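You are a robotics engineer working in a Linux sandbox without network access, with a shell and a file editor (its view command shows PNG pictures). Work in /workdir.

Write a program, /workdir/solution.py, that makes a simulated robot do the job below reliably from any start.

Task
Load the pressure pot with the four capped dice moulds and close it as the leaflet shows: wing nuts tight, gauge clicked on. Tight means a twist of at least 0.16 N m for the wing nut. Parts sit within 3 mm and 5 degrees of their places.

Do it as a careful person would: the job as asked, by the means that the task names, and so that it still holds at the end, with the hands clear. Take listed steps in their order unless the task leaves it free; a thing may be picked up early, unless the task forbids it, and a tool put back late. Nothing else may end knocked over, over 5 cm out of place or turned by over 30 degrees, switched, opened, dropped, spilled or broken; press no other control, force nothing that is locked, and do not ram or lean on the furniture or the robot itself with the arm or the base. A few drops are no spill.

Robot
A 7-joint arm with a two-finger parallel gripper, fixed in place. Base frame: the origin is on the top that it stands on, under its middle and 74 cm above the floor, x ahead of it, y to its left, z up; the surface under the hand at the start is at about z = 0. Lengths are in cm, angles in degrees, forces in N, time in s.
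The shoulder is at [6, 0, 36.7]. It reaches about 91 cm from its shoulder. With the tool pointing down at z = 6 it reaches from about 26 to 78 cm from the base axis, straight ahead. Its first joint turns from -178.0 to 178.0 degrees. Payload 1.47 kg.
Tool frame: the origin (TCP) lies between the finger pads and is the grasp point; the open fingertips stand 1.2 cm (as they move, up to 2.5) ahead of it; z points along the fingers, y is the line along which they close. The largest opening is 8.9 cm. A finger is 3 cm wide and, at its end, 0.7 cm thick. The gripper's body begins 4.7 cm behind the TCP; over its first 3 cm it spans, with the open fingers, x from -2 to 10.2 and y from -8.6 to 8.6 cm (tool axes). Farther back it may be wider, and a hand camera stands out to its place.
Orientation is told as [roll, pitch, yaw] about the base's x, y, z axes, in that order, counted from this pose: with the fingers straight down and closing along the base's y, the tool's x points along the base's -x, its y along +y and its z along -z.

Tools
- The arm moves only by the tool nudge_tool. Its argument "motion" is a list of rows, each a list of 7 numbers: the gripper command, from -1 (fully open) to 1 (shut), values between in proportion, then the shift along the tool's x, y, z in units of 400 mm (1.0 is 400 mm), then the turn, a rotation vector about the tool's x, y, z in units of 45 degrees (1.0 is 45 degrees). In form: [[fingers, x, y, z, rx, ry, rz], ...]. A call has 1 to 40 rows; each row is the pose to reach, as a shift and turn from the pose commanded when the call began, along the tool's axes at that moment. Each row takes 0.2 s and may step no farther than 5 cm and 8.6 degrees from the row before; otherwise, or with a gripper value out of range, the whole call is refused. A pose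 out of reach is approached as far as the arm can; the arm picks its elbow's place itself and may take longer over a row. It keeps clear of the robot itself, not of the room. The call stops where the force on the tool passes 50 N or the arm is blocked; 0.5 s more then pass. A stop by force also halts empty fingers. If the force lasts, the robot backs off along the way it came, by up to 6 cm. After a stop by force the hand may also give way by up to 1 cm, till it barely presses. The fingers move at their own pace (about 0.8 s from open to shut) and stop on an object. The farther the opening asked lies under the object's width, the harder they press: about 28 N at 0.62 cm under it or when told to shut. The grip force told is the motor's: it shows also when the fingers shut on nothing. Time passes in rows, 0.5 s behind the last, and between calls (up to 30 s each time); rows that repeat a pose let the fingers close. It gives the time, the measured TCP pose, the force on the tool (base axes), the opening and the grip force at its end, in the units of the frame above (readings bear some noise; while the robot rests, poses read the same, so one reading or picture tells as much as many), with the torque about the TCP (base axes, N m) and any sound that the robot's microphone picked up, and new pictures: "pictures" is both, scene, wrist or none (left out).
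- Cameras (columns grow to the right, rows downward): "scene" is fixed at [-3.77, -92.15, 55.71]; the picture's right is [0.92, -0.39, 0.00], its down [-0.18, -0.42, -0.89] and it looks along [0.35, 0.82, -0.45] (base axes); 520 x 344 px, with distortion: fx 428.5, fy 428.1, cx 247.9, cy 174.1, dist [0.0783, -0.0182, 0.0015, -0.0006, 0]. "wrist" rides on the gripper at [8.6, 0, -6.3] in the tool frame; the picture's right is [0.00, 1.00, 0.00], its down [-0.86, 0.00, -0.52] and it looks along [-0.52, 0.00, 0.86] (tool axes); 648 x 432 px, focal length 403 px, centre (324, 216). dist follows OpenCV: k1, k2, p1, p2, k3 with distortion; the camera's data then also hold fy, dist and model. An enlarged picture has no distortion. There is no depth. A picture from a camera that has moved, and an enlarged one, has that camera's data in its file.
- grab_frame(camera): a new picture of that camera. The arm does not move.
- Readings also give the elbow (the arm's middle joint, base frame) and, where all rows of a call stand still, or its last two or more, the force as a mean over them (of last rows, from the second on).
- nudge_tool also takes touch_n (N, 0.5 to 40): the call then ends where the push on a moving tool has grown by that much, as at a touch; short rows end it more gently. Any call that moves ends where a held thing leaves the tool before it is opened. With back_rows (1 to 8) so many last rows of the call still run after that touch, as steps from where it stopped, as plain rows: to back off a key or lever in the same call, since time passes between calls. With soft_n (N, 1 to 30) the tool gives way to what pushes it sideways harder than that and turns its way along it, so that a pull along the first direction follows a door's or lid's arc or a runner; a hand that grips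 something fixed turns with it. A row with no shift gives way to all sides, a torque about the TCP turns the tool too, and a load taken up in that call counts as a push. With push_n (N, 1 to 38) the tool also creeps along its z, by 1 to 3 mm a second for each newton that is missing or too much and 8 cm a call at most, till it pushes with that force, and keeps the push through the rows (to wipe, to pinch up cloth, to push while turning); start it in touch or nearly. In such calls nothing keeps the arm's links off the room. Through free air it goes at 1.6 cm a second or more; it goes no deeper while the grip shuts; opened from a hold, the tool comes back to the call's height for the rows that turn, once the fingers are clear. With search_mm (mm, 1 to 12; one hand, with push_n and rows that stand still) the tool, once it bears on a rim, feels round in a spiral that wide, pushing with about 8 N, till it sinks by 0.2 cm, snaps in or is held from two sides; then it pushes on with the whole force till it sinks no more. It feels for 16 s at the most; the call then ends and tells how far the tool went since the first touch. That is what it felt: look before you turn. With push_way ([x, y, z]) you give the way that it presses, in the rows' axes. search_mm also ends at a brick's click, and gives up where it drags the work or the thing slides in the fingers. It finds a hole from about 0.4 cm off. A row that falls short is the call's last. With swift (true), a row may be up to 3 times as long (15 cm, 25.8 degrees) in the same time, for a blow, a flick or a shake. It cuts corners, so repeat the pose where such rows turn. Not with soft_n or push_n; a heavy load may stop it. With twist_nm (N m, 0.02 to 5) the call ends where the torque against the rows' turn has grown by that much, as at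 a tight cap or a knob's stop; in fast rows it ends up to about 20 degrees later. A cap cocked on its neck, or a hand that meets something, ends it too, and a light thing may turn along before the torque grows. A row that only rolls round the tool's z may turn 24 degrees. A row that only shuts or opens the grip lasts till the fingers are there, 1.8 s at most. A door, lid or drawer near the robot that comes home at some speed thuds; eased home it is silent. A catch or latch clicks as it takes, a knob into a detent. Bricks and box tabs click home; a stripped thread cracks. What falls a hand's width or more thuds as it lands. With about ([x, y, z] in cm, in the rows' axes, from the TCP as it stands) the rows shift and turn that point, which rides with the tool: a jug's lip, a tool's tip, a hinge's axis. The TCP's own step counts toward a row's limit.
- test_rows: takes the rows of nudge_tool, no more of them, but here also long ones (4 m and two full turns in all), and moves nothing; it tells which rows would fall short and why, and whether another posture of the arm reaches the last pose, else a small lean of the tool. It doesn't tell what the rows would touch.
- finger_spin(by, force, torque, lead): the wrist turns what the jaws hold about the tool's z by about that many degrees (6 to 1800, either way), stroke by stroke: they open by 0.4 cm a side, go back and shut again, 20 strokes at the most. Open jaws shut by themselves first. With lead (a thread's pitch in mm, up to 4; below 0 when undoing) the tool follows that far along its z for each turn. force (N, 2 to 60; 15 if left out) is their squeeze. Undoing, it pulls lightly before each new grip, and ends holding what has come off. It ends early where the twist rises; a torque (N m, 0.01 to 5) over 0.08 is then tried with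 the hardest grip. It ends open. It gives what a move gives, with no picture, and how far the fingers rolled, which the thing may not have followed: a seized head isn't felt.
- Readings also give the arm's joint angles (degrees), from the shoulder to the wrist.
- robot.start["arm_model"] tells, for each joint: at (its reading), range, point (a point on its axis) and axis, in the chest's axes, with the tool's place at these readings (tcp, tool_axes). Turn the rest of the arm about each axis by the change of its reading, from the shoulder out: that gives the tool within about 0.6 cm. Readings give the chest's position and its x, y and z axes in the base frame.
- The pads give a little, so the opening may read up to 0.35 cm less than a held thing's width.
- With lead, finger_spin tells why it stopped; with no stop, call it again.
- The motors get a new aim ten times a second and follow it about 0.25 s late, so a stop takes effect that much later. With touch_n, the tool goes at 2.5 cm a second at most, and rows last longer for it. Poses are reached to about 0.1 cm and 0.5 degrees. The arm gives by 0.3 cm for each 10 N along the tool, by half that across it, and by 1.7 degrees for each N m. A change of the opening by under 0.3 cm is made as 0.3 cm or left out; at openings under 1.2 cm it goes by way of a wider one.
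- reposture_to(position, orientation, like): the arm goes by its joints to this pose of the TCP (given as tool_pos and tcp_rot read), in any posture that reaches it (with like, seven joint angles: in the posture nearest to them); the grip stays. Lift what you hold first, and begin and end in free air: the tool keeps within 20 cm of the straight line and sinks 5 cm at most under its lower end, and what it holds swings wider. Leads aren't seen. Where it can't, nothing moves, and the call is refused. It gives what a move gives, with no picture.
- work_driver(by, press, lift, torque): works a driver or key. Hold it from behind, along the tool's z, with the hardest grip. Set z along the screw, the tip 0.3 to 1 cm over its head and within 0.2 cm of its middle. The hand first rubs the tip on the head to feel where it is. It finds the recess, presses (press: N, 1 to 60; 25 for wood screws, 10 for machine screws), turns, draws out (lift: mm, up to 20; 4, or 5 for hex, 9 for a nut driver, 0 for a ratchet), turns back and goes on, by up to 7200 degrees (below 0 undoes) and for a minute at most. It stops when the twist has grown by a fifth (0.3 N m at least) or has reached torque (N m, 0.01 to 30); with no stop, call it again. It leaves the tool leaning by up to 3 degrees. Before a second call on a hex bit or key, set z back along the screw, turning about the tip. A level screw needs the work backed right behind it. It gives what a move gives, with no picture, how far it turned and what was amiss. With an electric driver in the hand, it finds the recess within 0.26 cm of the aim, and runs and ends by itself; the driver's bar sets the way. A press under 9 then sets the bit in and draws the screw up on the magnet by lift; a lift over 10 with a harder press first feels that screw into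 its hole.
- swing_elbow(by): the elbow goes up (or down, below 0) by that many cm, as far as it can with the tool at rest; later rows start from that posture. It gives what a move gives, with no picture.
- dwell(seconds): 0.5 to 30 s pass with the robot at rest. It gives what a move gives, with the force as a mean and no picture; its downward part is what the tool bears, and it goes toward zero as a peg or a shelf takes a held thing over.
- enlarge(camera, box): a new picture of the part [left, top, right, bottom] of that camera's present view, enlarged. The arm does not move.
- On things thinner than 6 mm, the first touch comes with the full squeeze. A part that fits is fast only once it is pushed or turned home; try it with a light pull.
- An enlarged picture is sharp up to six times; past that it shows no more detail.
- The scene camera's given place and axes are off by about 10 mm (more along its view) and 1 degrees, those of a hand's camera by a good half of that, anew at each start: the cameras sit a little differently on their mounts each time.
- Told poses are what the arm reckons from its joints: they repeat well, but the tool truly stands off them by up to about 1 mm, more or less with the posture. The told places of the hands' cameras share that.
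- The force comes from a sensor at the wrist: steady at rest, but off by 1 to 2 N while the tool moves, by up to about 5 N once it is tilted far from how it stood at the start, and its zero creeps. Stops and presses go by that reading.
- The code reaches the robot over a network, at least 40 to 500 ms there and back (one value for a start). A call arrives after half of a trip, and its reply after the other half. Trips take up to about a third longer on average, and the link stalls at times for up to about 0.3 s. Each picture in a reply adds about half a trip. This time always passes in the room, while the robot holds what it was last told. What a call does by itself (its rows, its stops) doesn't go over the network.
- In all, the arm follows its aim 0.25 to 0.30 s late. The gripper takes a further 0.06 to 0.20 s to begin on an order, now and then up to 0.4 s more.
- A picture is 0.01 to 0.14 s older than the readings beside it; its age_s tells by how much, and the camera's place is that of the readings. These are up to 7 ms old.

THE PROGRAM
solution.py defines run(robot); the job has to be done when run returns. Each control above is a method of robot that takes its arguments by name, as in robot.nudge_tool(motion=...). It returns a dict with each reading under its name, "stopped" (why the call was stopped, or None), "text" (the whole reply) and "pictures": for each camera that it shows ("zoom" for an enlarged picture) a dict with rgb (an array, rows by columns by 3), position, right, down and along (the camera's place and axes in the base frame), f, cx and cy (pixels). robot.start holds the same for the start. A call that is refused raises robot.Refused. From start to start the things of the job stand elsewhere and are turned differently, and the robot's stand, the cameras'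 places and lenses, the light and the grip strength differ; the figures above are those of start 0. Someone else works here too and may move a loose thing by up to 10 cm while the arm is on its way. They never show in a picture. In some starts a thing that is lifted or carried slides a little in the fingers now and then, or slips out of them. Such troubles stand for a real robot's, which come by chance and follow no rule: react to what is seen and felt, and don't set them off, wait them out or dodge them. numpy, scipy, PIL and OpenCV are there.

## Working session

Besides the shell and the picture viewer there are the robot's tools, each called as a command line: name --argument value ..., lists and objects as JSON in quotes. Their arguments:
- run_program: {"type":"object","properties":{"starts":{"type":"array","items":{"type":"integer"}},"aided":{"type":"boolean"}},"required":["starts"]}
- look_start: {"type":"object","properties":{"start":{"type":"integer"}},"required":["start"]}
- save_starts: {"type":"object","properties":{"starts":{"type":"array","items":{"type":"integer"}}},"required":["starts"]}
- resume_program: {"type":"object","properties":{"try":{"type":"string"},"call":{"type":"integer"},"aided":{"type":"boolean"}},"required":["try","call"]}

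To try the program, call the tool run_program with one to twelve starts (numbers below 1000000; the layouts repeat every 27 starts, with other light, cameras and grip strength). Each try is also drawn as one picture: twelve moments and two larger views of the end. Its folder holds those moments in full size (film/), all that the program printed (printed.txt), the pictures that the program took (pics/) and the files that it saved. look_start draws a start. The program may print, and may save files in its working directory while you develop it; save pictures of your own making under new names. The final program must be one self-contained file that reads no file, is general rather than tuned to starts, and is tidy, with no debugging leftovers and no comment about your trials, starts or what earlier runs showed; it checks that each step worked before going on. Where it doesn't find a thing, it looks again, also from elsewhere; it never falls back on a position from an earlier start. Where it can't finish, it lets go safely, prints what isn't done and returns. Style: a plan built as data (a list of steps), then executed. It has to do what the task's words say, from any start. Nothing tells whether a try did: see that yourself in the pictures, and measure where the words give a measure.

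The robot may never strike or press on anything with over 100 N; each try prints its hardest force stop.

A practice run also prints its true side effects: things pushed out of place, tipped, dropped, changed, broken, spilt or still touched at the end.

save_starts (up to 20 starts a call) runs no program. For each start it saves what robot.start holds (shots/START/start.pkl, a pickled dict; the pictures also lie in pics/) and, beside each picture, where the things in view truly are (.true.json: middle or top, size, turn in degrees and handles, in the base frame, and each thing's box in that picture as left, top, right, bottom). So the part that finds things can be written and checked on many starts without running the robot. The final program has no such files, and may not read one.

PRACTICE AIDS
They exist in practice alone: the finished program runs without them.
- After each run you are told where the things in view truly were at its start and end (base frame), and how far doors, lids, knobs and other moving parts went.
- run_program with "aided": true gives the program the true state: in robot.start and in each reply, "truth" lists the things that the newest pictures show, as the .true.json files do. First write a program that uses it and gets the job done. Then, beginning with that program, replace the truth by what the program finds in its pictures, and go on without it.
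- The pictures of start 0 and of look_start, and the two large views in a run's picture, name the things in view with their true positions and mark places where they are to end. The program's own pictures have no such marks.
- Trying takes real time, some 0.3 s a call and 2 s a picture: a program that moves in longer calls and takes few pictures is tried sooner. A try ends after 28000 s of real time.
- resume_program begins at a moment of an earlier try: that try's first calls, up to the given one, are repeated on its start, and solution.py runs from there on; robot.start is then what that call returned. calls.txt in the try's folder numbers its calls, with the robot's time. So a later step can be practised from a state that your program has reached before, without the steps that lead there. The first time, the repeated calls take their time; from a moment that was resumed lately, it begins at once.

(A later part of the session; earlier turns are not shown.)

```bash
cd /workdir && ls && wc -l src/* && cat src/a_head.py src/b_shapes.py src/c_kin.py
```

```text
__pycache__
at.py
build.sh
cal0.py
dev.py
e40.py
e41.py
e42.py
e43.py
e44.py
e45.py
e46.py
ed.py
kin.py
kin0.py
lg.sh
lib.py
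lib_old.py
m0.npy
meas.py
mon.txt
mont.py
o1.txt
o2.txt
off.py
pics
runs
shots
sl.sh
solution.py
src
start0
t1.py
t10.py
t11.py
t12.py
t13.py
t14.py
t15.py
t16.py
t17.py
t18.py
t19.py
t2.py
t20.py
t21.py
t22.py
t23.py
t24.py
t25.py
t26.py
t27.py
t28.py
t3.py
t30.py
t31.py
t32.py
t33.py
t34.py
t35.py
t36.py
t37.py
t38.py
t39.py
t4.py
t5.py
t6.py
t7.py
t8.py
t9.py
tab.py
x1.py
x2.py
x3.py
x4.py
x5.py
x_collect.py
    57 src/DEBUG.py
   106 src/a_head.py
   308 src/b_shapes.py
    66 src/c_kin.py
   192 src/d_fit.py
   289 src/e_arm.py
   219 src/f_grasp.py
   145 src/g_find.py
   256 src/h_bench.py
   258 src/i_hand.py
   175 src/j_job.py
  2071 total
"""Loads the pressure pot with its four capped dice moulds and closes it as the leaflet shows.

Lengths are in cm and angles in degrees; a pose is a 4 x 4 matrix in the base frame.
Things are found by fitting the edges of their shapes to pictures from the wrist camera.
"""
import copy
import heapq
import itertools
from collections import deque
from contextlib import suppress
from dataclasses import dataclass, field, replace
from functools import cached_property, lru_cache

import cv2
import numpy as np
from numpy.lib.stride_tricks import sliding_window_view
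from scipy.spatial import ConvexHull
from scipy.spatial.transform import Rotation

X, Y, Z = np.eye(3)


class Trouble(Exception):
    """A step did not work out."""


class Slip(Trouble):
    """The held thing has left the fingers; it was last where the load says."""

    def __init__(self, load):
        super().__init__("it has slipped out of the fingers")
        self.load = load


# ---------------------------------------------------------------- poses

def shift(x=0.0, y=0.0, z=0.0):
    pose = np.eye(4)
    pose[:3, 3] = x, y, z
    return pose


def turn(axis, angle):
    pose = np.eye(4)
    pose[:3, :3] = cv2.Rodrigues(np.radians(angle) * np.asarray(axis, float))[0]
    return pose


def placed(pose, position):
    pose = pose.copy()
    pose[:3, 3] = position
    return pose


def inverse(pose):
    back = np.eye(4)
    back[:3, :3] = pose[:3, :3].T
    back[:3, 3] = -pose[:3, :3].T @ pose[:3, 3]
    return back


def apply(pose, points):
    return np.asarray(points, float) @ pose[:3, :3].T + pose[:3, 3]


def unit(vector):
    return vector / np.maximum(np.linalg.norm(vector, axis=-1, keepdims=True), 1e-9)


def wrap(angle, period=360.0):
    return (angle + period / 2) % period - period / 2


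def bearing(vector):
    return float(np.degrees(np.arctan2(vector[1], vector[0])))


def angle_between(a, b):
    return float(np.degrees(np.arccos(np.clip(unit(a) @ unit(b), -1, 1))))


def tilt_of(pose):
    return angle_between(pose[:3, 2], Z)


def turn_vector(pose):
    return Rotation.from_matrix(pose[:3, :3]).as_rotvec(degrees=True)


def righting(axis, toward=Z):
    """The shortest turn that brings one direction to another."""
    about = np.cross(axis, toward)
    return turn(unit(about) if np.linalg.norm(about) > 1e-6 else X, angle_between(axis, toward))


def upright(pose):
    return placed(righting(pose[:3, 2]) @ pose, pose[:3, 3])


def apart(a, b):
    """The level distance between two poses."""
    return float(np.linalg.norm(a[:2, 3] - b[:2, 3]))


DOWN = turn(Y, 180)


# ---------------------------------------------------------------- shapes

SKIN = 0.03


@dataclass
class Tube:
    """An upright cylinder, hollow if it has a bore."""
    radius: float
    low: float
    high: float
    bore: float = 0.0
    at: tuple = (0.0, 0.0)

    def gap(self, points):
        r = np.sqrt((points[..., 0] - self.at[0]) ** 2 + (points[..., 1] - self.at[1]) ** 2)
        side = np.maximum(r - self.radius, self.bore - r) if self.bore else r - self.radius
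        end = np.maximum(points[..., 2] - self.high, self.low - points[..., 2])
        return np.where((side > 0) & (end > 0), np.sqrt(side * side + end * end), np.maximum(side, end))

    def hides(self, points, rays):
        start, way = points[:, :2] - self.at, rays[:, :2]
        a, b = np.maximum((way * way).sum(1), 1e-9), (start * way).sum(1)

        def span(radius):
            root = np.sqrt(np.maximum(b * b - a * ((start * start).sum(1) - radius ** 2), 0))
            return (-b - root) / a, (-b + root) / a

        rise = np.where(np.abs(rays[:, 2]) < 1e-9, 1e-9, rays[:, 2])
        ends = (self.low + SKIN - points[:, 2]) / rise, (self.high - SKIN - points[:, 2]) / rise
        enter, leave = span(self.radius - SKIN)
        enter = np.maximum(np.maximum(enter, np.minimum(*ends)), 0)
        leave = np.minimum(np.minimum(leave, np.maximum(*ends)), 1)
        hit = enter < leave
        if self.bore:
            first, last = span(self.bore + SKIN)
            hit &= (enter < first) | (leave > last)
        return hit

    def skin(self):
        angles = np.linspace(0, 2 * np.pi, max(16, int(5 * self.radius)), endpoint=False)
        return np.array([(self.at[0] + self.radius * np.cos(a), self.at[1] + self.radius * np.sin(a), z)
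                         for a in angles for z in (self.low, self.high)])


class Hull:
    """The convex body round some corners."""

    def __init__(self, corners):
        self.corners = np.array(corners, float)
        self.planes = np.unique(ConvexHull(self.corners).equations.round(6), axis=0)

    def gap(self, points):
        return (self.planes[:, :3] @ points.reshape(-1, 3).T + self.planes[:, 3:]).max(0).reshape(points.shape[:-1])

    def hides(self, points, rays):
        height = points @ self.planes[:, :3].T + self.planes[:, 3] + SKIN
        rate = rays @ self.planes[:, :3].T
        at = -height / np.where(np.abs(rate) < 1e-9, 1e-9, rate)
        return np.where(rate < 0, at, 0).max(1).clip(0) < np.where(rate >= 0, at, 1).min(1).clip(None, 1)

    def skin(self):
        return self.corners


def box(xs, ys, zs):
    return Hull(list(itertools.product(xs, ys, zs)))


ANY, DARK, BRIGHT, RED, PURPLE, BLUE, YELLOW = np.array(
    [(0, 0, 0), (-1, -1, -1), (1, 1, 1), (1, -1, 0), (1, -2, 1), (-1, -1, 1), (1, 1, -2)], float)


def stroke(a, b, tint=ANY, pitch=0.14):
    """A straight edge, as rows of a point, the direction there and the tint that shows on its left."""
    a, b = np.array(a, float), np.array(b, float)
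    count = max(2, int(np.linalg.norm(b - a) / pitch))
    return np.c_[a + np.outer((np.arange(count) + 0.5) / count, b - a), np.tile([*unit(b - a), *tint], (count, 1))]


def outline(corners, tint=ANY, pitch=0.14, closed=True):
    return np.vstack([stroke(a, b, tint, pitch) for a, b in zip(corners, corners[1:] + corners[:1] * closed)])


def circle(radius, z, tint=ANY, at=(0, 0)):
    a = np.linspace(0, 2 * np.pi, int(np.clip(42 * radius ** 0.6, 24, 130)), endpoint=False)
    return np.c_[at[0] + radius * np.cos(a), at[1] + radius * np.sin(a), np.full(len(a), z),
                 -np.sin(a), np.cos(a), np.tile([0, *tint], (len(a), 1))]


@dataclass
class Wall:
    """The side of a cylinder, whose two edges lie where the eye's rays graze it."""
    radius: float
    low: float
    high: float
    tint: tuple = (0, 0, 0)
    at: tuple = (0.0, 0.0)

    def edges(self, eye):
        to_eye = eye[:2] - self.at
        if np.linalg.norm(to_eye) < 1.5 * self.radius:
            return []
        swing, strokes = np.arccos(self.radius / np.linalg.norm(to_eye)), []
        for side in (-1, 1):
            a = np.arctan2(to_eye[1], to_eye[0]) + side * swing
            x, y = self.at[0] + self.radius * np.cos(a), self.at[1] + self.radius * np.sin(a)
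            strokes.append(stroke(*[(x, y, self.low), (x, y, self.high)][::side], self.tint))
        return strokes


@dataclass(eq=False)
class Shape:
    """A kind of thing, with its origin in the middle of its foot: its bodies and the edges that show.

    It looks the same again after a turn by its period about its axis. When at rest, one of its rests points down.
    """
    name: str
    solids: list
    rims: list = field(default_factory=list)
    walls: list = field(default_factory=list)
    period: float = 0.0
    rests: tuple = (-Z, Z)

    def __post_init__(self):
        self.skin = np.vstack([solid.skin() for solid in self.solids])
        self.height = self.skin[:, 2].max()
        self.middle = np.array([0, 0, self.height / 2])
        self.radius = np.linalg.norm(self.skin - self.middle, axis=1).max()

    def edges(self, eye):
        """The points of the edges that an eye at this place sees, their directions and their tints."""
        edges = np.vstack(self.rims + [edge for wall in self.walls for edge in wall.edges(eye)])
        rays = eye - edges[:, :3]
        seen = ~self.hides(edges[:, :3], rays) & (np.abs((unit(rays) * edges[:, 3:6]).sum(1)) < 0.93)
        return np.split(edges[seen], 3, axis=1)

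    def hides(self, points, rays):
        return np.any([solid.hides(points, rays) for solid in self.solids], axis=0)

    def gap(self, points):
        return np.min([solid.gap(points) for solid in self.solids], axis=0)


@dataclass(eq=False)
class Thing:
    """A shape in a pose; the doubt is how much farther out its surface may truly be."""
    shape: Shape
    pose: np.ndarray
    doubt: float = 0.0
    score: float = 0.0
    _bounds = (None,)

    @property
    def middle(self):
        return apply(self.pose, self.shape.middle)

    @property
    def skin(self):
        return apply(self.pose, self.shape.skin)

    @property
    def underside(self):
        """The direction of the resting side that is nearest to facing down."""
        return min((self.pose[:3, :3] @ rest for rest in self.shape.rests), key=lambda rest: rest[2])

    @property
    def bounds(self):
        """The lowest and the highest corner of a box round it."""
        if self._bounds[0] is not self.pose:
            self._bounds = self.pose, self.skin.min(0) - self.doubt, self.skin.max(0) + self.doubt
        return self._bounds[1:]

    def gap(self, points):
        return self.shape.gap((points - self.pose[:3, 3]) @ self.pose[:3, :3]) - self.doubt

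    def hides(self, points, eye):
        back = inverse(self.pose)
        points = apply(back, points)
        return self.shape.hides(points, apply(back, eye) - points)


def diagonals(radius):
    return [(radius * np.cos(a), radius * np.sin(a)) for a in np.radians([45, 135, 225, 315])]


STUDS = diagonals(9.0)
RINGS = diagonals(4.4)
POT_FLOOR, POT_FLANGE, POT_GASKET, STUD_TOP, POT_BORE = 0.9, 7.7, 7.82, 9.9, 7.4
CARRIER_FLOOR, RING_TOP = 0.4, 1.2
CAP_PLUG = 0.6
COVER_TOP, BLOCK_TOP, BLOCK_HALF = 0.6, 3.6, 1.35
COVER_LEVEL = POT_GASKET + COVER_TOP
HUB_RADIUS, HUB_TOP = 0.84, 1.1
WING = [(0.8, 0.33), (1.82, 0.87), (2.02, 1.97), (1.88, 2.2), (1.27, 2.2), (0.78, 1.12)]
LABEL = [(-3.5, -6.65, COVER_TOP), (3.5, -6.65, COVER_TOP), (3.5, -4.55, COVER_TOP), (-3.5, -4.55, COVER_TOP)]
RESIN = [(x, y, 2.38) for x, y in ((0.87, 0), (0, 0.87), (-0.87, 0), (0, -0.87))]

POT = Shape(
    "pot",
    [Tube(7.65, 0, POT_GASKET - 0.1, POT_BORE), Tube(7.65, 0, POT_FLOOR), Tube(10.3, 7.0, POT_FLANGE, POT_BORE)]
    + [Tube(0.4, POT_FLANGE, STUD_TOP, at=at) for at in STUDS],
    [circle(10.27, POT_FLANGE), circle(8.1, POT_FLANGE, DARK), circle(7.6, POT_FLANGE, BRIGHT)]
    + [circle(0.3, STUD_TOP, at=at) for at in STUDS],
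    [Wall(0.43, POT_FLANGE + 0.3, STUD_TOP - 0.2, at=at) for at in STUDS], period=90)
CARRIER = Shape(
    "carrier",
    [Tube(7.15, 0, CARRIER_FLOOR), Tube(0.5, 0, 4.8), Tube(0.9, 4.8, 6.4)]
    + [Tube(2.36, 0, RING_TOP, 2.15, at) for at in RINGS],
    [circle(7.15, CARRIER_FLOOR), circle(0.73, 6.4), circle(0.9, 4.8, DARK)]
    + [circle(radius, RING_TOP, at=at) for at in RINGS for radius in (2.15, 2.36)],
    [Wall(0.9, 4.8, 6.3, DARK), Wall(0.5, 0.6, 4.7)], period=90)
MOULD = Shape(
    "mould", [Tube(2.0, 0, 2.35), Tube(2.0, 0, 3.0, 1.45)],
    [circle(2.02, 2.97), circle(1.55, 3.0), circle(1.45, 2.9), circle(2.02, 0.15, RED), outline(RESIN, BLUE, 0.1)],
    [Wall(2.02, 0.2, 2.9, RED)], period=90)
CAP = Shape(
    "cap", [Tube(2.0, CAP_PLUG, 1.65), Tube(1.86, 1, 1.8), Tube(1.38, 0, 1)],
    [circle(1.86, 1.8), circle(2.02, 1.66), circle(2.02, CAP_PLUG), circle(1.38, 0.05)],
    [Wall(2.02, CAP_PLUG, 1.65, PURPLE)])
COVER = Shape(
    "cover",
    [Tube(10.3, 0, COVER_TOP), box((-BLOCK_HALF, BLOCK_HALF), (-BLOCK_HALF, BLOCK_HALF), (0, BLOCK_TOP)),
     box((-3.6, 3.6), (-0.5, 0.5), (1.15, 2.15)), Tube(0.45, 0, 4.9)],
    [circle(10.3, COVER_TOP), circle(0.45, 4.8), outline(LABEL, YELLOW, 0.3),
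     outline([(x, y, BLOCK_TOP) for x, y in diagonals(BLOCK_HALF * 2 ** 0.5)], pitch=0.2)]
    + [circle(0.42, COVER_TOP, at=at) for at in STUDS],
    [Wall(0.45, BLOCK_TOP + 0.1, 4.8)], period=360)
NUT = Shape(
    "wing nut",
    [Tube(HUB_RADIUS, 0, HUB_TOP, 0.42)]
    + [Hull([(side * x, y, z) for x, z in WING for y in (-0.19, 0.19)]) for side in (-1, 1)],
    [circle(HUB_RADIUS, 0.03), circle(HUB_RADIUS, HUB_TOP - 0.03), circle(0.52, 0.0), circle(0.52, HUB_TOP)]
    + [outline([(side * x, y, z) for x, z in WING], closed=False) for side in (-1, 1) for y in (-0.19, 0.19)],
    [Wall(HUB_RADIUS, 0.05, HUB_TOP - 0.05)], period=180,
    rests=(-Z, Z, *((x, side * y, z) for side in (-1, 1) for x, y, z in ((-0.31, 0.95, 0), (0.31, 0.95, 0), (0, 0.857, 0.515)))))
GAUGE = Shape(
    "gauge", [Tube(2.2, 1.9, 3.8), Tube(1.2, 0, 2.0)],
    [circle(1.99, 3.8, BRIGHT), circle(2.2, 3.65), circle(2.2, 1.9), circle(1.2, 0.05)],
    [Wall(2.2, 1.9, 3.65, DARK), Wall(1.2, 0.1, 1.3)], period=360)
NEEDLE = 225

STAND = Thing(Shape("robot's stand", [box((-13.5, 12.6), (-16.3, 20.5), (6.8, 10)), box((0, 13.8), (-13, 17), (6.4, 10)),
                                      Tube(11.5, 0, 7), Tube(6.4, 10, 11.2, at=(6, 0)), Tube(5.2, 10, 26, at=(6, 0)),
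                                      Tube(4.3, 10, 120, at=(-11, 13))]), np.eye(4))
TABLE = Thing(Shape("table", [box((-150, 150), (-150, 150), (-50, 0))]), np.eye(4))

FULL_OPEN = 8.88


def tip_reach(opening):
    """How far the fingertips stand ahead of the TCP: they swing on links as they close."""
    return float(np.sqrt(5.5 ** 2 - (opening / 2 - 0.89) ** 2) - 2.95)


@lru_cache(maxsize=None)
def hand_shape(opening):
    """The gripper in the tool frame, with points all over its surface as its skin."""
    half, tip = opening / 2, tip_reach(opening)
    knuckle = np.interp(opening, (0, 1.8, 4.4, 8.9), (5.3, 5.9, 7.0, 8.6))
    level = np.interp(opening, (0, 1.8, 4.4, 8.9), (-3.2, -3.4, -4.0, -6.2))
    blocks = []
    for side in (-1, 1):
        for width, section in (
                (1.5, [(half, tip - 3.85), (half, tip), (half + 0.7, tip - 3.85), (half + 0.7, tip)]),
                (1.0, [(half + 0.7, tip - 4), (half + 0.7, tip - 0.9), (half + 1.35, tip - 4), (half + 1.35, tip - 0.9)]),
                (1.45, [(min(half, 2.0), -4.6), (half + 0.4, tip - 3.6), (3.2, -4.6), (half + 1.7, tip - 3.9)]),
                (1.05, [(half + 1, tip - 4.6), (half + 1.3, tip - 3.4), (half + 2.6, tip - 6.3), (half + 3.6, tip - 5.3)]),
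                (0.65, [(4.6, level - 3), (half + 3.3, tip - 5.1), (5.4, level - 3), (knuckle, level)])):
            blocks.append(([(x, side * y, z) for x in (-width, width) for y, z in section], 0.45))
    blocks.append(([(x * w, y, z) for x in (-1, 1) for y in (-4.9, 4.9) for w, z in ((3.7, -15), (2.4, -4.5))], 1.0))
    blocks.append((list(itertools.product((-5.6, -3.0), (-1.7, 1.7), (-11.6, -7.9))), 1.0))
    blocks.append(([(x, y, z) for y in (-1.3, 1.3) for x, z in ((7.5, -7.3), (9.6, -6.0), (8.8, -9.4), (10.9, -8.1))], 0.9))
    blocks.append(([(x, y, z) for y in (-0.8, 0.8) for x, z in ((3, -11.7), (8.1, -8.2), (3, -13.1), (8.8, -9.3))], 0.9))
    skin = []
    for corners, pitch in blocks:
        cube = np.reshape(corners, (2, 2, 2, 3))
        counts = [2 + int(np.linalg.norm(np.diff(cube, axis=axis), axis=-1).max() / pitch) for axis in range(3)]
        weights = [np.linspace((1, 0), (0, 1), count) for count in counts]
        lattice = np.einsum("ia,jb,kc,abcd->ijkd", *weights, cube)
        inner = np.zeros(counts, bool)
        inner[1:-1, 1:-1, 1:-1] = True
        skin.append(lattice[~inner])
    shape = Shape("hand", [Hull(corners) for corners, _ in blocks[:11]])
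    shape.skin = np.vstack(skin)
    return shape


def hand_at(pose, opening):
    return Thing(hand_shape(round(float(np.clip(opening, 0, FULL_OPEN)), 1)), pose)


def gaps(points, things, slack=0.0, within=3.0):
    """For each of the things that lie near these points, their least distance less their slack."""
    columns, slack, found = points.T.copy(), np.broadcast_to(slack, len(points)), [within]
    for thing in things:
        low, high = thing.bounds
        near = np.flatnonzero(columns[2] < high[2] + within)
        for axis in (0, 1) * bool(len(near)):
            near = near[np.abs(columns[axis, near] - (low[axis] + high[axis]) / 2) < (high[axis] - low[axis]) / 2 + within]
        if len(near):
            found.append((thing.gap(points[near]) - slack[near]).min())
    return np.array(found)


def clearance(points, things):
    return float(gaps(points, things).min())

# ---------------------------------------------------------------- the arm's kinematics

SHOULDER = np.array([6.0, 0.0, 36.7])
UPPER_ARM = np.array([5.25, 0.0, 29.3])
FOREARM = np.array([7.75, 0.0, -34.25])
WRIST = np.array([7.6, 0.0, -24.68])
LIMITS = np.array([(-175, 175), (-116, 118), (-175, 175), (-3, 181), (-175, 175), (-95, 178), (-175, 175)], float)
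FLANGE = np.diag([1.0, -1.0, -1.0])


def turns(axis, angles):
    return Rotation.from_rotvec(np.outer(angles, axis), degrees=True).as_matrix()


def forward(joints):
    """The tool's poses for rows of joint angles, and balls (middles, radii) that cover the arm's links."""
    q = np.atleast_2d(joints).T
    upper = turns(Z, q[0]) @ turns(Y, q[1]) @ turns(Z, q[2])
    fore = upper @ turns(Y, q[3] - 180)
    hand = fore @ turns(Z, -q[4]) @ turns(Y, q[5])
    elbow = SHOULDER + upper @ UPPER_ARM
    wrist = elbow + fore @ FOREARM
    poses = np.tile(np.eye(4), (q.shape[1], 1, 1))
    poses[:, :3, :3] = hand @ turns(Z, -q[6]) @ FLANGE
    poses[:, :3, 3] = wrist + hand @ WRIST
    balls = [elbow] + [wrist + fore[:, :, 2] * up for up in (24, 16, 8, 0)]
    balls += [wrist + hand @ np.array([7.6, 0, z]) for z in (0, -7.5)]
    return poses, np.stack(balls, 1), np.array([7.0, 5.5, 6.0, 6.5, 6.0, 5.0, 4.5])


def postures(pose, step=3.0):
    """All the joint angles that give this pose of the tool, in steps of the last joint."""
    last = np.arange(-174, 174.1, step)
    hand = pose[:3, :3] @ FLANGE @ turns(Z, last)
    line = pose[:3, 3] - hand @ WRIST - SHOULDER
    upper_length, fore_length = np.linalg.norm(UPPER_ARM), np.linalg.norm(FOREARM)
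    cosine = ((line * line).sum(1) - upper_length ** 2 - fore_length ** 2) / (2 * upper_length * fore_length)
    near = np.abs(cosine) < 1
    if not near.any():
        return np.zeros((0, 7))
    last, hand, line = last[near], hand[near], unit(line[near])
    bend = np.degrees(np.arccos(cosine[near])) - bearing(FOREARM[::-2]) + bearing(UPPER_ARM[::-2])
    fold = turns(Y, bend)
    own = unit(UPPER_ARM + fold @ FOREARM)
    side, across = unit(np.cross(Z, line)), np.broadcast_to(Y, own.shape)
    flat = np.stack([line, side, np.cross(line, side)], -1) @ np.stack([own, across, np.cross(own, across)], 1)
    fore, hinge = (flat @ fold)[:, :, 2], hand[:, :, 1]
    c = (fore * line).sum(1) * (line * hinge).sum(1)
    a, b = (fore * hinge).sum(1) - c, (np.cross(line, fore) * hinge).sum(1)
    ratio = -c / np.maximum(np.hypot(a, b), 1e-9)
    found = []
    for branch in (1, -1):
        swivel = np.arctan2(b, a) + branch * np.arccos(ratio.clip(-1, 1))
        upper = Rotation.from_rotvec(line * swivel[:, None]).as_matrix() @ flat
        rest = (upper @ fold).transpose(0, 2, 1) @ hand
        fifth = np.degrees(np.arctan2(rest[:, 0, 1], rest[:, 1, 1]))
        sixth = np.degrees(np.arctan2(-rest[:, 2, 0], rest[:, 2, 2]))
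        for sign in (1, -1):
            first = np.degrees(np.arctan2(sign * upper[:, 1, 2], sign * upper[:, 0, 2]))
            second = sign * np.degrees(np.arccos(upper[:, 2, 2].clip(-1, 1)))
            third = np.degrees(np.arctan2(sign * upper[:, 2, 1], -sign * upper[:, 2, 0]))
            found.append(np.stack([first, second, third, bend + 180, fifth, sixth, last], 1)[np.abs(ratio) < 1])
    found = np.vstack(found)
    return found[((found > LIMITS[:, 0] + 1) & (found < LIMITS[:, 1] - 1)).all(1)]
```

```bash
cd /workdir && cat src/d_fit.py src/e_arm.py
```

```text
# ---------------------------------------------------------------- fitting shapes to pictures

SLIDE = 36


class View:
    """A picture from the wrist camera. The mount is the camera's true pose within its told pose."""

    def __init__(self, picture, hand, mount):
        self.rgb = np.ascontiguousarray(picture["rgb"])
        self.told = np.eye(4)
        self.told[:3] = np.transpose([picture[key] for key in ("right", "down", "along", "position")])
        self.told[:3, :3] = Rotation.from_matrix(self.told[:3, :3]).as_matrix()
        self.focal, self.centre = picture["f"], np.array([picture["cx"], picture["cy"]]) - 0.5
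        self.size = np.array(self.rgb.shape[1::-1])
        self.hand, self.mount = hand, mount
        self._maps = {}

    @property
    def camera(self):
        return self.told @ self.mount

    @property
    def eye(self):
        return self.camera[:3, 3]

    def from_hand(self):
        """The same view, told in the tool frame."""
        view = copy.copy(self)
        view.told, view.hand = inverse(self.hand.pose) @ self.told, replace(self.hand, pose=np.eye(4))
        return view

    def project(self, points):
        local = apply(inverse(self.camera), points)
        return self.centre + self.focal * local[..., :2] / np.maximum(local[..., 2:], 1e-3)

    def ray(self, pixels):
        flat = (np.asarray(pixels, float) - self.centre) / self.focal
        return np.concatenate([flat, np.ones_like(flat[..., :1])], -1) @ self.camera[:3, :3].T

    def at_height(self, pixels, z):
        ray = self.ray(pixels)
        return self.eye + ray * (z - self.eye[2]) / np.minimum(ray[..., 2:], -1e-3)

    def scale(self, point):
        """Pixels per cm at a point."""
        return self.focal / max(apply(inverse(self.camera), point)[2], 1.0)

    def within(self, pixels, margin=3):
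        return ((pixels > margin) & (pixels < self.size - 1 - margin)).all(-1)

    @cached_property
    def slopes(self):
        """The colour gradients along the columns and rows, in sixteenths of the picture's grain."""
        smooth = cv2.GaussianBlur(np.sqrt(self.rgb.astype(np.float32) + 16), (0, 0), 1.0)
        slopes = [cv2.Sobel(smooth, cv2.CV_32F, *order) for order in ((1, 0), (0, 1))]
        grain = np.median(np.linalg.norm(slopes[0][::3, ::3], axis=2)) + 0.12
        return [np.rint(16 / grain * slope).astype(np.int16) for slope in slopes]

    def edge_maps(self, shrink):
        """For each of eight directions, how much (up to 255) each pixel of a shrunk picture looks like an edge across it."""
        if shrink not in self._maps:
            gx, gy = (cv2.GaussianBlur(slope.astype(np.float32), (0, 0), 0.7) / 13 for slope in self.slopes)
            xx, xy, yy = (np.einsum("ijk,ijk->ij", *pair) for pair in ((gx, gx), (gx, gy), (gy, gy)))
            strength, direction = np.hypot(xx - yy, 2 * xy), np.arctan2(2 * xy, xx - yy)
            reach, maps = np.ones((shrink | 1, shrink | 1), np.uint8), []
            for k in range(8):
                match = 255 * strength / (strength + 16) * np.maximum(np.cos(direction - k * np.pi / 4), 0) ** 2
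                maps.append(cv2.GaussianBlur(cv2.dilate(match.astype(np.uint8), reach), (0, 0), 0.4 * shrink)[::shrink, ::shrink])
            self._maps[shrink] = np.pad(maps, ((0, 0), (SLIDE, SLIDE + 1), (SLIDE, SLIDE + 1)))
        return self._maps[shrink]

    def edges(self, thing, blockers):
        """The thing's edge points that show: their places, their pixels, and the normals and tints there."""
        points, ways, tints = thing.shape.edges(apply(inverse(thing.pose), self.eye))
        points, ways = apply(thing.pose, points), ways @ thing.pose[:3, :3].T
        pixels = self.project(points)
        keep = self.within(pixels)
        for other in blockers:
            if other is not thing and keep.any() and self._in_line(other, thing):
                keep[keep] = ~other.hides(points[keep], self.eye)
        along = unit(self.project(points + 0.01 * ways) - pixels)
        return points[keep], pixels[keep], along[keep, ::-1] * (1, -1), tints[keep]

    def _in_line(self, other, thing):
        line = thing.middle - self.eye
        nearest = self.eye + line * np.clip((other.middle - self.eye) @ line / (line @ line), 0, 1)
        return np.linalg.norm(other.middle - nearest) < other.shape.radius + thing.shape.radius

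    def seek(self, pixels, normals, tints, reach):
        """How far along each normal the best edge lies, and how clear it is."""
        offsets = np.linspace(-reach, reach, 2 * int(np.ceil(min(reach, 9) * 2)) + 1)
        tangents = normals[:, ::-1] * (-1, 1)
        across, along = 0, 0
        for aside in (-1.5, 0, 1.5):
            grid = ((pixels + aside * tangents)[:, None] + offsets[:, None] * normals[:, None]).astype(np.float32)
            gx, gy = (cv2.remap(slope, grid, None, cv2.INTER_LINEAR) / 16 for slope in self.slopes)
            across = across + (gx * normals[:, :1, None] + gy * normals[:, 1:, None]) / 3
            along = along + (gx * tangents[:, :1, None] + gy * tangents[:, 1:, None]) / 3
        strength = np.linalg.norm(across, axis=2)
        pure = np.maximum(strength - 1.2 * np.linalg.norm(along, axis=2), 0)
        clear = pure ** 2 / (pure ** 2 + 6) * ((across * tints[:, None]).sum(2) >= 0)
        peak = np.zeros(strength.shape, bool)
        peak[:, 1:-1] = (strength[:, 1:-1] >= strength[:, :-2]) & (strength[:, 1:-1] > strength[:, 2:])
        merit = peak * clear * strength ** 0.25 * np.exp(-(offsets / reach) ** 2)
        rows, best = np.arange(len(pixels)), merit.argmax(1).clip(1, len(offsets) - 2)
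        before, top, after = (strength[rows, best + k] for k in (-1, 0, 1))
        part = (0.5 * (after - before) / np.maximum(2 * top - before - after, 1e-6)).clip(-0.5, 0.5)
        return offsets[best] + part * (offsets[1] - offsets[0]), (clear * peak)[rows, best]

    def sweep(self, pixels, normals, scale, span):
        """Slides an outline over the picture, up to span cm: how well it fits at best, and by what shift."""
        shrink = max(1, int(round(0.09 * scale)))
        pad = min(int(np.ceil(span * scale / shrink)), SLIDE)
        windows = sliding_window_view(self.edge_maps(shrink), (2 * pad + 1,) * 2, (1, 2))
        cells = np.round(pixels / shrink).astype(int) + SLIDE - pad
        bins = np.round(np.arctan2(normals[:, 1], normals[:, 0]) * 8 / np.pi).astype(int) % 8
        fits = windows[bins, cells[:, 1], cells[:, 0]].sum(0, np.int32) / (255 * len(pixels))
        row, column = np.unravel_index(fits.argmax(), fits.shape)
        return float(fits[row, column]), shrink * (np.array([column, row]) - pad)


FREE = (3, 3, 3, 40, 40, 40)
STANDING = (3, 3, 0.005, 0.01, 0.01, 40)
FINE = (0.25, 0.18, 0.12, 0.08, 0.06, 0.06)


def refine(thing, views, blockers=(), leeway=FREE, reaches=FINE, mount=False):
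    """Pulls the thing's pose (and the camera's mount, if asked) onto the edges in the views.

    The leeway says how far it may shift along and turn about the base's axes. Each reach is one round; in the
    long ones the outline slides as a whole. Sets the thing's score: the share of its edges that were found.
    """
    stiffness = 1 / np.r_[leeway[:3], np.radians(leeway[3:]), np.array([0.6] * 3 + [0.012] * 3) * (mount or 1e-6)] ** 2
    moved, thing.score = np.zeros(12), 0.0
    for reach in reaches:
        rows, misses, weights, found, total = [], [], [], 0.0, 0
        for view in views:
            points, pixels, normals, tints = view.edges(thing, [*blockers, view.hand])
            if len(points) < 10:
                continue
            scale = view.scale(thing.middle)
            if reach > 0.45:
                fit, slide = view.sweep(pixels, normals, scale, reach)
                offsets, clear = normals @ slide, np.full(len(points), fit)
                found += clear.sum()
            else:
                offsets, clear = view.seek(pixels, normals, tints, max(reach * scale, 2.5))
                found += (clear * np.exp(-(offsets / max(1.5, 0.05 * scale)) ** 2)).sum()
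            local = apply(inverse(view.camera), points)
            pull = np.c_[normals, -(normals * local[:, :2]).sum(1) / local[:, 2]] * view.focal / local[:, 2:] / scale
            push = pull @ view.camera[:3, :3].T
            rows.append(np.c_[push, np.cross(points - thing.middle, push), -pull, -np.cross(local, pull)])
            misses.append(offsets / scale)
            weights.append(clear / (0.03 + 0.5 / scale) ** 2 / max(1, len(points) / 60))
            total += len(points)
        if not rows:
            break
        rows, misses, weights = np.vstack(rows), np.concatenate(misses), np.concatenate(weights)
        if reach > 0.45:
            rows[:, 3:6], weights = 0, weights / 100
        step = np.zeros(12)
        for _ in range(4):
            trust = weights / (1 + ((misses - rows @ step) / (0.4 * reach)) ** 2)
            step = np.linalg.solve(rows.T @ (rows * trust[:, None]) + np.diag(stiffness),
                                   rows.T @ (trust * misses) - stiffness * moved)
        moved += step
        middle = thing.middle
        thing.pose = shift(*middle + step[:3]) @ turn(step[3:6], np.degrees(1)) @ shift(*-middle) @ thing.pose
        if mount:
            views[0].mount[:] = views[0].mount @ placed(turn(step[9:], np.degrees(1)), step[6:9])
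        thing.score = found / total
    return thing


def locate(shape, views, middle, attitudes, blockers=(), span=1.0, leeway=FREE, tries=3):
    """The best fit of a shape whose middle is near a point and whose attitude is near one of those given."""
    things = [Thing(shape, placed(attitude, middle - attitude[:3, :3] @ shape.middle)) for attitude in attitudes]
    for thing in things:
        refine(thing, views, blockers if len(things) < 40 else [], leeway, [span])
    things.sort(key=lambda thing: -thing.score)
    return max((refine(thing, views, blockers, leeway) for thing in things[:tries]), key=lambda thing: thing.score)


@lru_cache
def attitudes(shape, tilts):
    """Attitudes with these tilts, close enough together for a fit to find any between them."""
    step = {NUT: 20, POT: 6, COVER: 10, CARRIER: 15, GAUGE: 360}.get(shape, 30)
    spins = range(0, int(shape.period), step) if shape.period else [0]
    return [turn(Z, heading) @ turn(Y, tilt) @ turn(Z, spin) for tilt in tilts for spin in spins
            for heading in np.linspace(0, 360, max(1, int(360 / min(step, 30) * np.sin(np.radians(tilt)))), endpoint=False)]

# ---------------------------------------------------------------- moving the arm

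CAMERA = np.array([8.61, 0.0, -6.3])
HAND_BULK = np.array([(9.3, 0, -7.8, 1), (0, 0, -10, 1), (0, 2.5, -6, 1), (0, -2.5, -6, 1)])
LOOSE_TOP = 5.5
COLUMN = Thing(Shape("arm's column", [Tube(6.0, 10, 44, at=(6, 0))]), np.eye(4))


def strain(joints):
    """A cost for postures near the joints' ends, with the elbow low or far back, or with the wrist or shoulder in line."""
    room = np.minimum(joints - LIMITS[:, 0], LIMITS[:, 1] - joints) * (1, 1, 1, 3, 1, 1, 0.7)
    cost = (12 / (room + 2)).sum(1) + np.maximum(55 - forward(joints)[1][:, 0, 2], 0) / 25
    for bend, twist in ((5, 4), (1, 2)):
        cost += 0.6 * np.exp(-(joints[:, bend] / 12) ** 2) * np.sin(np.radians(joints[:, twist])) ** 4
    return cost + (np.abs(joints[:, 2]) > 115) + np.maximum(-25 - joints[:, 1], 0) / 25


def link_clearance(joints, things):
    """For each row of joint angles, the least distance from the arm's links to the things and to its shoulder."""
    poses, balls, radii = forward(joints)
    hand = np.concatenate([balls[:, 5:], (HAND_BULK @ poses.transpose(0, 2, 1))[..., :3]], 1)
    housing = SHOULDER + 6 * turns(Z, joints[:, 0])[:, None, :, 1]
    own = [(COLUMN.gap(balls[:, 4:]) - radii[4:]).min(1) + 1, np.linalg.norm(hand - housing, axis=2).min(1) - 13]
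    return np.min([(thing.gap(balls) - radii).min(1) for thing in things] + own, axis=0)


def chains(poses, things):
    """Ways to pass through poses that lie close together without changing posture: costs and joint angles."""
    costs = ways = None
    for pose in poses:
        joints = postures(pose)
        if len(joints):
            joints = joints[link_clearance(joints, things) > 0.3]
        if not len(joints):
            return np.zeros(0), np.zeros((0, len(poses), 7))
        if ways is None:
            costs, ways = strain(joints), joints[:, None]
        else:
            jump = np.abs(joints[:, None] - ways[:, -1]).max(2)
            through = costs + (jump / 30) ** 2
            best = through.argmin(1)
            costs = strain(joints) + through.min(1)
            ways = np.concatenate([ways[best], joints[:, None]], 1)
    order = costs.argsort()
    order = order[np.abs(np.diff(ways[order], axis=1)).max(axis=(1, 2), initial=0) < 50]
    return costs[order] / len(poses), ways[order]


class Router:
    """Finds a way through joint space that keeps clear of the things, and keeps a held thing low and as it stands."""

    def __init__(self, arm, goal, things):
        self.held, self.body, self.random, self.things = arm.held, arm.body(), arm.random, things
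        self.ends = np.array([arm.joints, goal])
        self.poses = forward(self.ends)[0]
        self.room = np.array([self._room(pose) for pose in self.poses])
        self.link_room = min(1.0, link_clearance(self.ends, things).min()) - 0.3

    def _room(self, pose):
        points = apply(pose, self.body)
        return clearance(points, self.things + [COLUMN]), points[:, 2].min() - LOOSE_TOP

    def _is_clear(self, pose):
        """Whether the hand has room in a pose: the more, the farther it is from the ends of the way."""
        travel = np.linalg.norm(self.poses[:, :3, 3] - pose[:3, 3], axis=1)
        return (self._room(pose) >= (self.room + 0.2 * travel[:, None] - 0.3).min(0).clip(None, 2.5)).all()

    def _burden(self, poses):
        """How high and how tilted the held thing gets in these poses."""
        return np.array([poses[:, 2, 3].max(), max(tilt_of(pose @ self.held.pose) for pose in poses)])

    def _leg_cost(self, start, end):
        joints = np.linspace(start, end, 2 + int(np.abs(end - start).max() / 4))
        poses = forward(joints)[0]
        if link_clearance(joints, self.things).min() < self.link_room or not all(map(self._is_clear, self.random.permutation(poses))):
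            return np.inf
        cost = np.linalg.norm(np.diff(poses[:, :3, 3], axis=0), axis=1).sum() / 100
        return cost + ((self._burden(poses) - self._burden(self.poses)).clip(0) / (20, 25)).sum() if self.held else cost

    def _stations(self):
        """Joint angles to go by: poses along the straight way that are lifted and drawn in, and some at random."""
        (start, goal), stations = self.ends, []
        for share, reach, height in itertools.product(np.linspace(0, 1, 5), (np.inf, 33), (17, 22, 28, 36)):
            joints = start + share * (goal - start)
            pose, between = forward(joints)[0][0], self.poses[0] + share * (self.poses[1] - self.poses[0])
            out = pose[:2, 3] - SHOULDER[:2]
            position = *(pose[:2, 3] - unit(out) * max(np.linalg.norm(out) - reach, 0)), max(height, between[2, 3])
            if self.held:
                pose = righting((pose @ self.held.pose)[:3, 2], (between @ self.held.pose)[:3, 2]) @ pose
            near = postures(placed(pose, position))
            if len(near):
                stations.append(near[np.argmin(np.linalg.norm(near - joints, axis=1) + 10 * strain(near))])
        for spread in np.linspace(12, 45, 150):
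            stations.append(start + self.random.random() * (goal - start) + self.random.normal((0, -8, 0, -8, 0, 0, 0), spread))
        stations = np.unique(np.clip(stations, LIMITS[:, 0] + 1, LIMITS[:, 1] - 1), axis=0)
        stations = stations[link_clearance(stations, self.things) > self.link_room]
        return stations[list(map(self._is_clear, forward(stations)[0]))]

    def way(self):
        """The stations of the way, the goal last; or None."""
        if self._leg_cost(*self.ends) < (0.5 if self.held else np.inf):
            return self.ends[1:]
        stations = np.vstack([self.ends, self._stations()])
        spans = np.abs(stations[:, None] - stations).max(2) / 100
        heap, reached, tries = [(0.0, 0.0, True, [0])], set(), np.zeros(len(stations))
        while heap:
            bound, cost, tried, way = heapq.heappop(heap)
            if way[-1] in reached or not tried and tries.sum() > 700:
                continue
            if not tried:
                tries[way[-1]] += 1
                extra = self._leg_cost(*stations[way[-2:]])
                if extra < np.inf:
                    heapq.heappush(heap, (bound + extra, cost + extra, True, way))
            elif way[-1] == 1:
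                return stations[way[1:]]
            else:
                reached.add(way[-1])
                for index, span in enumerate(spans[way[-1]] + 0.05):
                    bound = cost + span + 2 * spans[index, 1] + 0.2 * tries[index] * (index > 1)
                    heapq.heappush(heap, (bound, cost + span, False, way + [index]))
        return None


class Arm:
    """The robot's controls, in terms of poses."""

    def __init__(self, robot):
        self.robot = robot
        self.mount = np.eye(4)
        self.held = self.width = None
        self.asked = FULL_OPEN
        self.random = np.random.default_rng(0)
        self.rest()
        self.free = self.pose[:3, 3]
        self.offsets = deque(maxlen=20)
        self.frame = self.view()
        self.camera = inverse(self.pose) @ self.frame.told

    def _read(self, reply):
        self.reply = reply
        attitude = Rotation.from_euler("xyz", reply["tcp_rot"], degrees=True).as_matrix()
        self.pose = shift(*reply["tool_pos"])
        self.pose[:3, :3] = attitude @ DOWN[:3, :3]
        self.joints = np.array(reply["joint angles"], float)
        self.opening = reply["gripper_width"]
        self.force = np.array(reply.get("mean force") or reply["contact_force"], float)
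        if self.held and (self.opening < self.width - 0.3 or "left the tool" in (reply["stopped"] or "")):
            load, self.held = self.load, None
            raise Slip(load)
        return reply

    @property
    def load(self):
        """The held thing in the base frame."""
        return Thing(self.held.shape, self.pose @ self.held.pose)

    def rest(self, seconds=0.5):
        return self._read(self.robot.dwell(seconds=seconds))

    def rows(self, goal, step=4.0, swing=8.0):
        change = inverse(self.pose) @ goal
        offset, angles = change[:3, 3], turn_vector(change)
        count = int(np.clip(np.ceil(max(np.linalg.norm(offset) / step, np.linalg.norm(angles) / swing)), 1, 36))
        return [self.row(offset * k / count, angles * k / count) for k in range(1, count + 1)]

    def row(self, offset=(0, 0, 0), angles=(0, 0, 0)):
        fingers = np.clip(1 - 2 * self.asked / FULL_OPEN, -1, 1)
        return [float(value) for value in (fingers, *np.divide(offset, 40), *np.divide(angles, 45))]

    def run(self, rows, **options):
        return self._read(self.robot.nudge_tool(motion=rows, pictures="none", **options))

    def move(self, goal, step=4.0, **options):
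        rows = self.rows(goal, step)
        return self.run(rows, **options)

    def settle(self, goal, tries=3):
        """Moves to a pose close by and takes up what the arm falls short."""
        for _ in range(tries):
            change = inverse(self.pose) @ goal
            if np.linalg.norm(change[:3, 3]) < 0.065 and np.linalg.norm(turn_vector(change)) < 0.3:
                break
            self.move(goal, 1.5)

    def lean(self, depth=0.0):
        """Goes down a little and gives the force at rest there."""
        self.run([self.row(-depth * self.pose[2, :3])] * 4)
        return self.force

    def withdraw(self):
        """Goes straight back to where the tool last was in free air."""
        if np.linalg.norm(self.free - self.pose[:3, 3]) > 0.5:
            self.move(placed(self.pose, self.free), 2.0, touch_n=15)

    def roll(self, angle, step, sink=0.0, **options):
        """Turns the tool about its own axis; gives the angle that it went."""
        before, shares = self.pose, np.linspace(0, 1, int(np.ceil(angle / step)) + 1)[1:]
        self.run([self.row(share * sink * Z, share * angle * Z) for share in shares], **options)
        return wrap(bearing((inverse(before) @ self.pose)[:3, 0]) - 90) + 90

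    def twist(self):
        """The torque that resists a turn about the tool's axis."""
        return -float(self.pose[:3, 2] @ self.reply["torque"])

    def can_move(self, *goals):
        return not self.robot.test_rows(motion=[self.rows(goal, 400, 720)[0] for goal in goals]).get("would fall short")

    def fingers(self, opening):
        self.asked = float(np.clip(opening, 0, FULL_OPEN))
        return self.run([self.row()] * 3)

    def _view(self, picture):
        """A view whose place agrees with the readings of the tool, which differ a little from the camera's."""
        view = View(picture, hand_at(self.pose, self.opening), self.mount)
        self.offsets.append(view.told[:3, 3] - apply(self.pose, CAMERA))
        view.told[:3, 3] -= np.mean(self.offsets, axis=0)
        return view

    def view(self):
        return self._view(self.robot.grab_frame(camera="wrist")["pictures"]["wrist"])

    def close_up(self, points, margin=0.8):
        """A view enlarged round some points."""
        view = self.frame
        view.told = self.pose @ self.camera
        pixels = view.project(points)
        low, high = pixels.min(0), pixels.max(0)
        size = (high - low + 2 * margin * view.scale(np.mean(points, 0))) / view.size
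        size = np.clip(size.max(), 1 / 5, 1) * view.size
        if size[0] > 0.85 * view.size[0]:
            return self.view()
        corner = ((low + high - size) / 2).clip(0, view.size - size)
        reply = self.robot.enlarge(camera="wrist", box=[int(value) for value in (*corner, *corner + size)])
        return self._view(reply["pictures"]["zoom"])

    def body(self):
        """Points on the hand and on what it holds, in the tool frame."""
        points = hand_at(self.pose, max(self.opening, self.asked)).shape.skin[::3]
        return np.vstack([points, apply(self.held.pose, self.held.shape.skin)]) if self.held else points

    def _stride(self, start, end):
        """Goes straight through joint space, in halves if need be and by rows close to the robot; says whether it got there."""
        span = np.abs(end - start).max()
        if span < (35 if self.held else 70):
            pose = forward(end)[0][0]
            angles = Rotation.from_matrix(pose[:3, :3] @ DOWN[:3, :3].T).as_euler("xyz", degrees=True)
            try:
                reply = self.robot.reposture_to(position=pose[:3, 3].tolist(), orientation=angles.tolist(), like=end.tolist())
                return not self._read(reply)["stopped"]
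            except self.robot.Refused:
                log("   from", self.joints.round(), self.pose[:3, 3], "to", end.round(), pose[:3, 3])  # DEV
                if span < 8:
                    return self.can_move(pose) and not self.move(pose, 2.0, touch_n=10)["stopped"]
        return self._stride(start, (start + end) / 2) and self._stride((start + end) / 2, end)

    def travel(self, goal, things):
        """Goes to these joint angles through free air; says whether it got there."""
        way = Router(self, goal, things).way()
        try:
            arrived = way is not None and all(self._stride(*leg) for leg in zip([self.joints, *way], way))
        finally:
            self.free = self.pose[:3, 3]
        log("  travel", arrived, way is not None and len(way), self.joints.round().astype(int).tolist(), self.pose[:3, 3].round().astype(int).tolist()) if self.held or not arrived else 0  # DEV
        self.rest()
        return arrived

    def go(self, poses, things, then=None):
        """Travels to the first pose, in a posture from which it can go on straight through the others."""
        costs, ways = chains(poses, things)
        costs = costs + np.abs(ways[:, 0] - self.joints).max(1, initial=0) / 150
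        if then is not None and len(then):
            costs = costs + np.abs(ways[:, :1] - then).max(2).min(1) / 100
        for _ in range(4):
            if not np.isfinite(costs).any():
                break
            joints = ways[costs.argmin(), 0]
            if self.travel(joints, things) and (len(poses) == 1 or self.can_move(*poses[1:])):
                return True
            costs[np.abs(ways[:, 0] - joints).max(1) < 20] = np.inf
        return False

    def aim(self, point, distance, heading, lean):
        """The tool's pose in which the camera looks at a point, along a heading and leaning from straight down."""
        camera = self.camera @ self.mount
        attitude = turn(Z, heading) @ turn(Y, angle_between(camera[:3, 2], Z) - lean) @ DOWN
        return placed(attitude, point - attitude[:3, :3] @ (camera[:3, 3] + distance * camera[:3, 2]))
```

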